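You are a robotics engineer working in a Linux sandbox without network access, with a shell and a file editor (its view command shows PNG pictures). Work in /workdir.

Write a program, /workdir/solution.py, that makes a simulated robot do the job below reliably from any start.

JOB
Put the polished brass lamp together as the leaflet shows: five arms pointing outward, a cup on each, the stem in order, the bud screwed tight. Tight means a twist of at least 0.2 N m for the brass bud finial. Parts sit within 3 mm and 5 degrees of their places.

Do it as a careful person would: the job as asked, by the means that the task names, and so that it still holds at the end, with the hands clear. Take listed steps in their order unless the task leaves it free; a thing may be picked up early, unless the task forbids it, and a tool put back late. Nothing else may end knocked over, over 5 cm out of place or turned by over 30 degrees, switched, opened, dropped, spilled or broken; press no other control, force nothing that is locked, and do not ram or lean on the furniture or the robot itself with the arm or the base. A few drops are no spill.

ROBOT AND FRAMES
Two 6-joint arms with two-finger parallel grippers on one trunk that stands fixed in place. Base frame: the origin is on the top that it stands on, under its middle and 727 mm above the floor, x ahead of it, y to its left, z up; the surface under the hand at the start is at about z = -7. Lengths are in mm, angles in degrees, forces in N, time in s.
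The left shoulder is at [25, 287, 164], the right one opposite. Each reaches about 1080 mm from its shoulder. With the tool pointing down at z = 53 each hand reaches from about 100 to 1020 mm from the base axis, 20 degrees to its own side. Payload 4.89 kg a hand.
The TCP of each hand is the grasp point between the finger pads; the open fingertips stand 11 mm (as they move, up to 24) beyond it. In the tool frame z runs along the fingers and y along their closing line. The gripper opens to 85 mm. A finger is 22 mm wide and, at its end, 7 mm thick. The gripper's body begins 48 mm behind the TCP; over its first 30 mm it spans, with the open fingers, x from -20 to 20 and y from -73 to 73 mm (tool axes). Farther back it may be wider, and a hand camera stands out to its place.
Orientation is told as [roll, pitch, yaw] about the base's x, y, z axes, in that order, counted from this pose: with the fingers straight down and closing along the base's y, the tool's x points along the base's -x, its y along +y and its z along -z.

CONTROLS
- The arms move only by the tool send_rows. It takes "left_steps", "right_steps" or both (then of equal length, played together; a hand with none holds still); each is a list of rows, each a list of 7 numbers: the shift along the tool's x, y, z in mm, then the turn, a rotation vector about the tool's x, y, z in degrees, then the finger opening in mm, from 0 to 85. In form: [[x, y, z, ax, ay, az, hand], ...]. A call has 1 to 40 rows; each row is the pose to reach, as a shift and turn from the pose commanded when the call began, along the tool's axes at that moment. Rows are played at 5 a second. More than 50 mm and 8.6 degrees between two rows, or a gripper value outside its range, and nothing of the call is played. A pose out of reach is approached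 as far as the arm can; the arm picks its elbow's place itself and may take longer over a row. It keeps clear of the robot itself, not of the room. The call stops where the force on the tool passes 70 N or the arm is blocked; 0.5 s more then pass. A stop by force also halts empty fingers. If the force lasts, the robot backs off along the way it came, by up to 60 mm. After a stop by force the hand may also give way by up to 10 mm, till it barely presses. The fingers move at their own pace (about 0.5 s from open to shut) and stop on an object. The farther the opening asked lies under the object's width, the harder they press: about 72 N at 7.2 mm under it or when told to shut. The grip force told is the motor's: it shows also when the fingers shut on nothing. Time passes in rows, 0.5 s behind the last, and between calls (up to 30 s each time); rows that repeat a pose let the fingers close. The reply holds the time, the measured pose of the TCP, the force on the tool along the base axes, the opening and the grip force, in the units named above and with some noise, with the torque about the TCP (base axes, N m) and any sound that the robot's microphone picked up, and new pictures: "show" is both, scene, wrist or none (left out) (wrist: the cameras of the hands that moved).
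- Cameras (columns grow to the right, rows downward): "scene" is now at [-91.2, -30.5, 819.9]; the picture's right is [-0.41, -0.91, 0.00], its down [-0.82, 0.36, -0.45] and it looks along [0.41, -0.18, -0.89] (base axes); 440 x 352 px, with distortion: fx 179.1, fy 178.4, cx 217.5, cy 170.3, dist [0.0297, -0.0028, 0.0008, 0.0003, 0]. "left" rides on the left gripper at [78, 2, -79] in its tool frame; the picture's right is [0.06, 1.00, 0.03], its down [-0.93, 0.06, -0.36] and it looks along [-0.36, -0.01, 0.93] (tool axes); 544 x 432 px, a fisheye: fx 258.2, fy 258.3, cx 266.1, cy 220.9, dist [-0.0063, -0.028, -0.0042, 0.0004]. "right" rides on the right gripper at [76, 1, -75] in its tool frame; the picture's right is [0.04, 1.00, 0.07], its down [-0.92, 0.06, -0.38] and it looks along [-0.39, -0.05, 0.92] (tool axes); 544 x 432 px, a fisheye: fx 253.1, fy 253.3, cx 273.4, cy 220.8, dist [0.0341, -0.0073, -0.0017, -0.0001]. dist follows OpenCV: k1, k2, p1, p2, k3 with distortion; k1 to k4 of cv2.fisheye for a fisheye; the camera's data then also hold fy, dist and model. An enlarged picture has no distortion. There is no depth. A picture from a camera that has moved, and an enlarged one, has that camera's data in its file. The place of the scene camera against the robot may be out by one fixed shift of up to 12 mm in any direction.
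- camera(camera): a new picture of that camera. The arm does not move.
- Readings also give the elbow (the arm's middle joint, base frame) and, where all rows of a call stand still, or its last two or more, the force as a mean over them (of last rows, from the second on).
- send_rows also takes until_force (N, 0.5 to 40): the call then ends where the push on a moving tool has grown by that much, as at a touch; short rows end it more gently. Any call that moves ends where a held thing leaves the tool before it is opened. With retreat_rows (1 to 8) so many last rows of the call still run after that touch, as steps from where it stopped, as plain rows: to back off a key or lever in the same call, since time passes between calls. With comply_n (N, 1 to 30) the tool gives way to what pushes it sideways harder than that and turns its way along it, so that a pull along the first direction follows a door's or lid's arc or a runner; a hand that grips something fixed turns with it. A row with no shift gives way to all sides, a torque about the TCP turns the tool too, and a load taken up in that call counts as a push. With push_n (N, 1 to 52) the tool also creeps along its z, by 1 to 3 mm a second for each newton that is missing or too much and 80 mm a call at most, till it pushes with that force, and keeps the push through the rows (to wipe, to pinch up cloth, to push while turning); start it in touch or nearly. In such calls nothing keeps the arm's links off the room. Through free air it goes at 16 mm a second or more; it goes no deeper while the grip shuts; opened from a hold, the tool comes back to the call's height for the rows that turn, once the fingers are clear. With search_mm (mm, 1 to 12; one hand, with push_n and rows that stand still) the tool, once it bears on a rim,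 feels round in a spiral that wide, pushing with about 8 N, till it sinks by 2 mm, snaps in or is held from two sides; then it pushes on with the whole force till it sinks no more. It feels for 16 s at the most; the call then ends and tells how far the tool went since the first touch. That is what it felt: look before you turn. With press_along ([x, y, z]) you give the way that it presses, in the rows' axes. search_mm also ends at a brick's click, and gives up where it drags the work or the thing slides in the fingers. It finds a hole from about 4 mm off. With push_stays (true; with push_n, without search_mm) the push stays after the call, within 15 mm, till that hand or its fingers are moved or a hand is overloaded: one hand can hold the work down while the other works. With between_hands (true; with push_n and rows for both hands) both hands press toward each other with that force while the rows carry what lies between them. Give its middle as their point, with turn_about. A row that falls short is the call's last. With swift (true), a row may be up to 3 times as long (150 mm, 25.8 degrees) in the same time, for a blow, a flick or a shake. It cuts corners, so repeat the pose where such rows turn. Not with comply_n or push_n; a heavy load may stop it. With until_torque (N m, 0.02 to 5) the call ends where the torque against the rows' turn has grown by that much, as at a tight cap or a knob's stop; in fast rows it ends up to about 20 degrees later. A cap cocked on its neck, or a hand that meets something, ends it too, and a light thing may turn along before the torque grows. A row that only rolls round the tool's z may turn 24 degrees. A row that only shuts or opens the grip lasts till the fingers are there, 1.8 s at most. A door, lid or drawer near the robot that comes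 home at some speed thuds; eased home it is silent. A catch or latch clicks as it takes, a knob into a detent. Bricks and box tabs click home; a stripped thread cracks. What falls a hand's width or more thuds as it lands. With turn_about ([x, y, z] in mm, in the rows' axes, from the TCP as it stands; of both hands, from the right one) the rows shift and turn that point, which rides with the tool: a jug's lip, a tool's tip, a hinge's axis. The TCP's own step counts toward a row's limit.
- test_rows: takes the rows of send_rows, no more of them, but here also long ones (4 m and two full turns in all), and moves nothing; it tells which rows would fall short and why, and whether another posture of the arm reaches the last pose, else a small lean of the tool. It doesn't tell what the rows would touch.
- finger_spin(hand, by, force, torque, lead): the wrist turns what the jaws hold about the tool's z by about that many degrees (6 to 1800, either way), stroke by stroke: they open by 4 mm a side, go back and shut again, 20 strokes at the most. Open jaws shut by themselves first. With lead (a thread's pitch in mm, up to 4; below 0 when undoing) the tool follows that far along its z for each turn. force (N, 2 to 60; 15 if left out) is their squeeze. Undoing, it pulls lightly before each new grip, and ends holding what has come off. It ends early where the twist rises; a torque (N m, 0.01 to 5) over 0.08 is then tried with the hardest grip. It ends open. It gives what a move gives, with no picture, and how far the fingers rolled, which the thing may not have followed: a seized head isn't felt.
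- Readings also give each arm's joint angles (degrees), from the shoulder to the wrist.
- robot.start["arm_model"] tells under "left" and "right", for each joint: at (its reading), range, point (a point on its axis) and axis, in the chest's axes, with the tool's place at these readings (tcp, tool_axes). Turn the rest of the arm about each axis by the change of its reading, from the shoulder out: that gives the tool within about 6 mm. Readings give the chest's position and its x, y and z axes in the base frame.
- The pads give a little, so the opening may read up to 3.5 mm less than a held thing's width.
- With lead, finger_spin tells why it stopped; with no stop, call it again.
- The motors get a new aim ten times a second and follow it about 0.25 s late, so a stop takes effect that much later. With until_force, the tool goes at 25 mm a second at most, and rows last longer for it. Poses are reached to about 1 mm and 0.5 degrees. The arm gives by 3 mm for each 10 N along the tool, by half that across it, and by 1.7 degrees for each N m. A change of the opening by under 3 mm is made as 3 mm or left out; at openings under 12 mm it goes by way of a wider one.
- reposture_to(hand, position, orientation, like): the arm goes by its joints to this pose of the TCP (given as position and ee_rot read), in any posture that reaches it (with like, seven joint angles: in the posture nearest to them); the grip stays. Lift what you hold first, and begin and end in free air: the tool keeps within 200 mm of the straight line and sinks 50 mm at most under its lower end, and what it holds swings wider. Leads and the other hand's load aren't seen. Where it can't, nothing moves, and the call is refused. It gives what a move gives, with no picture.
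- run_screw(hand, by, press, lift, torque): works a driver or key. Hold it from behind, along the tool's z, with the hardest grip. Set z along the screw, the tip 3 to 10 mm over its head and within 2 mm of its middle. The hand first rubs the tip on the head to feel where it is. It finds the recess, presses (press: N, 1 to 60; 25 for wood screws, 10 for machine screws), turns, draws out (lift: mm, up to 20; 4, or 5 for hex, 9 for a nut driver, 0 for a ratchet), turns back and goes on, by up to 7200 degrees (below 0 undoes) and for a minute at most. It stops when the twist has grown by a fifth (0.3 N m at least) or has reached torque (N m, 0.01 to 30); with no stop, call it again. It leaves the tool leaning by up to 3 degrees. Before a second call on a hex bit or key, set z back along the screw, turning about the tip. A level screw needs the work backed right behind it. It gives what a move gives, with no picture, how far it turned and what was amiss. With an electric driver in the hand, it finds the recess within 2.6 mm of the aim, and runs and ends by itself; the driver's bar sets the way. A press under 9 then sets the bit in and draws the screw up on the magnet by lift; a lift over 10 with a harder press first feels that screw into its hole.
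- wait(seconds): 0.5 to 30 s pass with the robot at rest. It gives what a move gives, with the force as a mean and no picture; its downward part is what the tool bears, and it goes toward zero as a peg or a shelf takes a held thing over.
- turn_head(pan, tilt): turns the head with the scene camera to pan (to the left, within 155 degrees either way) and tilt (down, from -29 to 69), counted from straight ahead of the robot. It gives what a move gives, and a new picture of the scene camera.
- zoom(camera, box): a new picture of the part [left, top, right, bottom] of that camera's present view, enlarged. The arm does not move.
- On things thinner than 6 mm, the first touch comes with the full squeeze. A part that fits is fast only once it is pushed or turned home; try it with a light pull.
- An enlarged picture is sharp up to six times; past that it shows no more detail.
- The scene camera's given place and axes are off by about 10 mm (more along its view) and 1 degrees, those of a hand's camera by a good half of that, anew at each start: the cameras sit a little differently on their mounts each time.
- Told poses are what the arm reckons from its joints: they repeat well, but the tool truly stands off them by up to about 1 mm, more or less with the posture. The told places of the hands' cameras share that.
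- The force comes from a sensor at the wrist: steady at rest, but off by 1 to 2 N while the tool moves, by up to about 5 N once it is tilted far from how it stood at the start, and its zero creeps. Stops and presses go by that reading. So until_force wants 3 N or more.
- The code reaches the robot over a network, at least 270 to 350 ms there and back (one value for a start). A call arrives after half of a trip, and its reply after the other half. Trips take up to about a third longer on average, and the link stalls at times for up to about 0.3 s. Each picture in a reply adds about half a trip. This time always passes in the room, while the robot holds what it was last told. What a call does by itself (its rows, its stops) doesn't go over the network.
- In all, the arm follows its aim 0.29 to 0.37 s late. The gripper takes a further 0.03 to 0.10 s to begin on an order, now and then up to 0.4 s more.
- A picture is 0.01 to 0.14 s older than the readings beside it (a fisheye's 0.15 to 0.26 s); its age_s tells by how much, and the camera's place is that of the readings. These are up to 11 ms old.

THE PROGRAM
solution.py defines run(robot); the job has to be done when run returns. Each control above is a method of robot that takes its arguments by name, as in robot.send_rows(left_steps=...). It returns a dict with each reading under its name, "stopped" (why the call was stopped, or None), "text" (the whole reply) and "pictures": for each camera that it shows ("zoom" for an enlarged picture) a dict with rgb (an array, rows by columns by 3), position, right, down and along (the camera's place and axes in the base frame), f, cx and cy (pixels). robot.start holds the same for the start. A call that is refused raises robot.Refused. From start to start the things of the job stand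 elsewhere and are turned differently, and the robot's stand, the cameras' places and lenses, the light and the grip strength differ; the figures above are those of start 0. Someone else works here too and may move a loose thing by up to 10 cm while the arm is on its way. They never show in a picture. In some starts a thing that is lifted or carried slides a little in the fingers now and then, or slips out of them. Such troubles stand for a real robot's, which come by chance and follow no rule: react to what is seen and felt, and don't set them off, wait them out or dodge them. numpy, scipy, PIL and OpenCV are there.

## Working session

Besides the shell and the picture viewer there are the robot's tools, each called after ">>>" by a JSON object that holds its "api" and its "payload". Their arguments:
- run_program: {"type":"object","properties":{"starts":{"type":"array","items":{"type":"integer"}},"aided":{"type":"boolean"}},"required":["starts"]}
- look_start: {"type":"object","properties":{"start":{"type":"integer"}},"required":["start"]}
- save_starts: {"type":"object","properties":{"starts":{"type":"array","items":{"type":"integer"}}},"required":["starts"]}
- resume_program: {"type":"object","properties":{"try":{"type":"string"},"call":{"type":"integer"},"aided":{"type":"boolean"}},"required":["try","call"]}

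Start 0 reads:
time: 0.0
left_position: [539.1, 155.5, 293.6]
left_ee_rot: [0.0, 0.0, 0.0]
left_ft_force: [0.0, 0.0, 0.0]
left_wrist_torque: [0.0, 0.0, 0.0]
left_finger_gap: 85.2
left_finger_force: 0.0
left_joint angles: [14.7, 5.7, 0.0, 91.8, 97.5, 90.0, 14.8]
left_elbow: [98.8, 402.8, 587.1]
right_position: [487.5, -276.9, 381.6]
right_ee_rot: [0.0, -0.1, 0.1]
right_ft_force: [0.0, 0.0, 0.0]
right_wrist_torque: [0.0, 0.0, 0.0]
right_finger_gap: 85.2
right_finger_force: 0.1
right_joint angles: [1.2, -8.1, 0.0, 92.5, 84.4, 90.0, 1.1]
right_elbow: [0.1, -414.0, 585.0]
chest position: [-0.0, 0.1, 164.1]
chest axes: [[1.0, 0.0003, 0.0], [-0.0003, 1.0, 0.0], [0.0, 0.0, 1.0]]
head pan, tilt: [-23.9, 63.1]
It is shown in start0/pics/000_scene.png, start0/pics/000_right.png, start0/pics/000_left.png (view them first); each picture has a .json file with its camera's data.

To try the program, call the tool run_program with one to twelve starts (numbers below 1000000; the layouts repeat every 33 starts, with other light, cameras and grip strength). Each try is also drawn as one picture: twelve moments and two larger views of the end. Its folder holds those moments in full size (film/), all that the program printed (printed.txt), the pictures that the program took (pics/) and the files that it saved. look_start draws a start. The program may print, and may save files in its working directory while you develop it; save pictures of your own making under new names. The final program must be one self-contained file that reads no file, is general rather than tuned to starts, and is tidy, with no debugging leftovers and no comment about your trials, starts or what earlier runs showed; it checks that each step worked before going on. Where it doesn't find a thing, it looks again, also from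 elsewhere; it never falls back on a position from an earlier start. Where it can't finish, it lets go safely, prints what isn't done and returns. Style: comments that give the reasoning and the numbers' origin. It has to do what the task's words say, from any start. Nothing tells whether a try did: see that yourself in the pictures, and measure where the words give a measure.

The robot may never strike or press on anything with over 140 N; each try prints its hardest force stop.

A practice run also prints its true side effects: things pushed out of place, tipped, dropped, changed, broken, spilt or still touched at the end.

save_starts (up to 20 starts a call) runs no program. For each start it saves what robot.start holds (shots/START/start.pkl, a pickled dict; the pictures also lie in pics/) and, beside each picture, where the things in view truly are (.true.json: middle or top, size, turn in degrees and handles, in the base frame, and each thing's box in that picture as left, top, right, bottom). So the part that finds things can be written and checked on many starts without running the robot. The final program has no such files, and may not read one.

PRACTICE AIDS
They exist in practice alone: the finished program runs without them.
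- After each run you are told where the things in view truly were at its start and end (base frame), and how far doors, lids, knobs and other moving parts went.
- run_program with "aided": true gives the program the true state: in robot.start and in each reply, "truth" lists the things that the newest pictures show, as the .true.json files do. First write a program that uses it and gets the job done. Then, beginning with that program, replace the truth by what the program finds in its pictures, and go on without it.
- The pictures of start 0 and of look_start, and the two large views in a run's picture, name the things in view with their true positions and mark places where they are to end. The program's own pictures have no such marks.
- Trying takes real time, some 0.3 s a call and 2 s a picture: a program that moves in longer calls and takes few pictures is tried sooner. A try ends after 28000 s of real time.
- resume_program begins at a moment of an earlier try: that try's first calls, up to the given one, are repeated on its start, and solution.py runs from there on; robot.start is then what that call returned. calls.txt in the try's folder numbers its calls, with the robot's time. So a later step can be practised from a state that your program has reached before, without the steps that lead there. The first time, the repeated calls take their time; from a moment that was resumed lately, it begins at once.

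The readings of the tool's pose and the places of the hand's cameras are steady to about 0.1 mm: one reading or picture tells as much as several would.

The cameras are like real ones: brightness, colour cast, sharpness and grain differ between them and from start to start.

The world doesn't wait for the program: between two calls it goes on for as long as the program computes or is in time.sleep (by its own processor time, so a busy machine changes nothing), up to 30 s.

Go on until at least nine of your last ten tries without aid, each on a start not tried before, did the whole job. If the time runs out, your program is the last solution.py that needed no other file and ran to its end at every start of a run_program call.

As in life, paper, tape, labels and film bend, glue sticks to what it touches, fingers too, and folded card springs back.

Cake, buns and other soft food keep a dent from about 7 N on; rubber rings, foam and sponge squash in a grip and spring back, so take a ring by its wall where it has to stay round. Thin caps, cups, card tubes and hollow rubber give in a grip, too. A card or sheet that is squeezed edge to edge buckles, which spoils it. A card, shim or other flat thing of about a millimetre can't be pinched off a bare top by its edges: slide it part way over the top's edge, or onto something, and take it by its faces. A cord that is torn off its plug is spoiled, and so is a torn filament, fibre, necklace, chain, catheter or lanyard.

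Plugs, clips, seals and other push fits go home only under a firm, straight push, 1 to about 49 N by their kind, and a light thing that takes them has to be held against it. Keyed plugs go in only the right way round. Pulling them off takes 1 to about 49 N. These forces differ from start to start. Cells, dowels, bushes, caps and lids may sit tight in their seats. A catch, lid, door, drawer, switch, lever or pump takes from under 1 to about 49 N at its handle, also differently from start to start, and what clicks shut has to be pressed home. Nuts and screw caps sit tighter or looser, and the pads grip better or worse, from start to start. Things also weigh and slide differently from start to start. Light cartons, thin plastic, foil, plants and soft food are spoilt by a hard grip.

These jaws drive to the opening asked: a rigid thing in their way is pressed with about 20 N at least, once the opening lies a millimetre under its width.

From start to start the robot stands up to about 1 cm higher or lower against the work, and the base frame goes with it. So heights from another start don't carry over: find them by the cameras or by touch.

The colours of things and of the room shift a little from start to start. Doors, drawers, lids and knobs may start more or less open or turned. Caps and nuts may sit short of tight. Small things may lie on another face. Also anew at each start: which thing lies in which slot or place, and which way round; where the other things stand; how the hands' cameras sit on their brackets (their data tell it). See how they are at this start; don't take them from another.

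```bash
cd /workdir; ls -laR . | head -50; nproc; free -g; python3 -c "import cv2, numpy, scipy; print(cv2.__version__, numpy.__version__, scipy.__version__)"; pip list 2>/dev/null
```

```text
.:
total 16
drwxr-xr-x  4 agent agent 4096 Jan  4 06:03 .
drwxr-xr-x 22 root  root  4096 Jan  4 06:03 ..
drwxr-xr-x  2 agent agent 4096 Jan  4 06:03 pics
drwxr-xr-x  3 agent agent 4096 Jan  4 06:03 start0

./pics:
total 8
drwxr-xr-x 2 agent agent 4096 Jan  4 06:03 .
drwxr-xr-x 4 agent agent 4096 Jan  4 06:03 ..

./start0:
total 12
drwxr-xr-x 3 agent agent 4096 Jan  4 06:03 .
drwxr-xr-x 4 agent agent 4096 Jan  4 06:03 ..
drwxr-xr-x 2 agent agent 4096 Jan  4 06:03 pics

./start0/pics:
total 868
drwxr-xr-x 2 agent agent   4096 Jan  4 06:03 .
drwxr-xr-x 3 agent agent   4096 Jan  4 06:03 ..
-rw-r--r-- 1 agent agent    271 Jan  1  1970 000_left.json
-rw-r--r-- 1 agent agent 297516 Jan  1  1970 000_left.png
-rw-r--r-- 1 agent agent    276 Jan  1  1970 000_right.json
-rw-r--r-- 1 agent agent 323055 Jan  1  1970 000_right.png
-rw-r--r-- 1 agent agent    273 Jan  1  1970 000_scene.json
-rw-r--r-- 1 agent agent 245367 Jan  1  1970 000_scene.png
2
               total        used        free      shared  buff/cache   available
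Mem:               3           0           3           0           0           3
Swap:              0           0           0
4.12.0 2.3.5 1.16.1
```

View /workdir/start0/pics/000_scene.png

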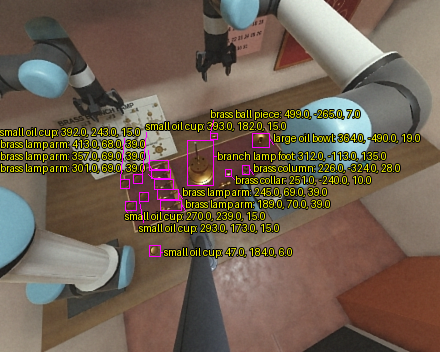

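View /workdir/start0/pics/000_right.png

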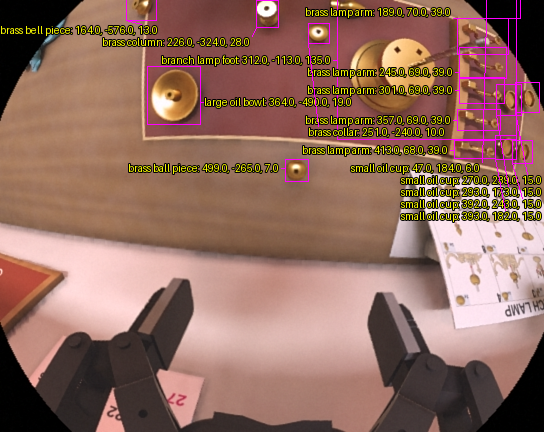

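View /workdir/start0/pics/000_left.png

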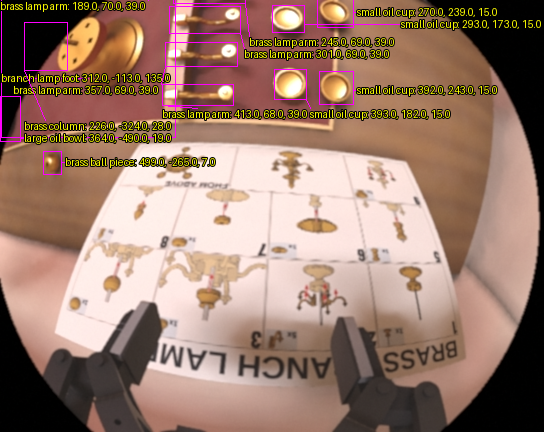

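>>> {"api": "save_starts", "payload": {"starts": [0,1,2,3,4,5,6,7,8,9,10,11,12,13,14,15,16,17,18,19]}}

```text
shots/0: start.pkl, pics/000_scene.true.json, pics/000_right.true.json, pics/000_left.true.json
shots/1: start.pkl, pics/000_scene.true.json, pics/000_right.true.json, pics/000_left.true.json
shots/2: start.pkl, pics/000_scene.true.json, pics/000_right.true.json, pics/000_left.true.json
shots/3: start.pkl, pics/000_scene.true.json, pics/000_right.true.json, pics/000_left.true.json
shots/4: start.pkl, pics/000_scene.true.json, pics/000_right.true.json, pics/000_left.true.json
shots/5: start.pkl, pics/000_scene.true.json, pics/000_right.true.json, pics/000_left.true.json
shots/6: start.pkl, pics/000_scene.true.json, pics/000_right.true.json, pics/000_left.true.json
shots/7: start.pkl, pics/000_scene.true.json, pics/000_right.true.json, pics/000_left.true.json
shots/8: start.pkl, pics/000_scene.true.json, pics/000_right.true.json, pics/000_left.true.json
shots/9: start.pkl, pics/000_scene.true.json, pics/000_right.true.json, pics/000_left.true.json
shots/10: start.pkl, pics/000_scene.true.json, pics/000_right.true.json, pics/000_left.true.json
shots/11: start.pkl, pics/000_scene.true.json, pics/000_right.true.json, pics/000_left.true.json
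shots/12: start.pkl, pics/000_scene.true.json, pics/000_right.true.json, pics/000_left.true.json
shots/13: start.pkl, pics/000_scene.true.json, pics/000_right.true.json, pics/000_left.true.json
shots/14: start.pkl, pics/000_scene.true.json, pics/000_right.true.json, pics/000_left.true.json
shots/15: start.pkl, pics/000_scene.true.json, pics/000_right.true.json, pics/000_left.true.json
shots/16: start.pkl, pics/000_scene.true.json, pics/000_right.true.json, pics/000_left.true.json
shots/17: start.pkl, pics/000_scene.true.json, pics/000_right.true.json, pics/000_left.true.json
shots/18: start.pkl, pics/000_scene.true.json, pics/000_right.true.json, pics/000_left.true.json
shots/19: start.pkl, pics/000_scene.true.json, pics/000_right.true.json, pics/000_left.true.json
```

>>> {"api": "look_start", "payload": {"start": 1}}

```text
time: 0.0
left_position: [523.9, 493.5, 372.5]
left_ee_rot: [0.0, -0.1, -0.1]
left_ft_force: [0.0, 0.0, 0.0]
left_wrist_torque: [0.0, 0.0, 0.0]
left_finger_gap: 85.1
left_finger_force: 0.1
left_joint angles: [-25.6, -5.6, 0.0, 91.6, 86.0, 90.0, -25.7]
left_elbow: [26.1, 395.9, 586.9]
right_position: [560.8, 11.3, 321.7]
right_ee_rot: [0.0, 0.0, 0.0]
right_ft_force: [0.0, 0.0, 0.0]
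right_wrist_torque: [0.0, 0.0, 0.0]
right_finger_gap: 85.1
right_finger_force: 0.2
right_joint angles: [29.1, 21.4, 0.0, 67.9, 89.4, 90.0, 29.1]
right_elbow: [192.2, -338.0, 560.0]
chest position: [-0.0, -0.1, 164.1]
chest axes: [[1.0, -0.0004, 0.0], [0.0004, 1.0, 0.0], [0.0, 0.0, 1.0]]
head pan, tilt: [5.0, 64.5]
pictures: runs/002_start1/pics/000_scene.png, runs/002_start1/pics/000_right.png, runs/002_start1/pics/000_left.png
```

```bash
cd /workdir; cat start0/pics/*.json; ls -R shots | head -30
```

```text
{"position": [461.5, 157.9, 373.3], "right": [-0.056, 0.998, -0.0272], "down": [0.9299, 0.0621, 0.3628], "along": [0.3637, -0.005, -0.9315], "f": 258.2, "cx": 266.1, "cy": 220.9, "fy": 258.3, "dist": [-0.0063, -0.028, -0.0042, 0.0004], "model": "fisheye", "age_s": 0.182}{"position": [411.7, -275.3, 456.3], "right": [-0.0362, 0.9967, -0.0722], "down": [0.9206, 0.0613, 0.3857], "along": [0.3888, -0.0525, -0.9199], "f": 253.1, "cx": 273.4, "cy": 220.8, "fy": 253.3, "dist": [0.0341, -0.0073, -0.0017, -0.0001], "model": "fisheye", "age_s": 0.185}{"position": [-91.2, -30.5, 819.9], "right": [-0.405, -0.9143, 0.0], "down": [-0.8154, 0.3612, -0.4524], "along": [0.4136, -0.1832, -0.8918], "f": 179.1, "cx": 217.5, "cy": 170.3, "fy": 178.4, "dist": [0.0297, -0.0028, 0.0008, 0.0003, 0], "model": "radial", "age_s": 0.031}shots:
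0
1
10
11
12
13
14
15
16
17
18
19
2
3
4
5
6
7
8
9

shots/0:
pics
start.pkl

shots/0/pics:
000_left.json
000_left.png
000_left.true.json
```

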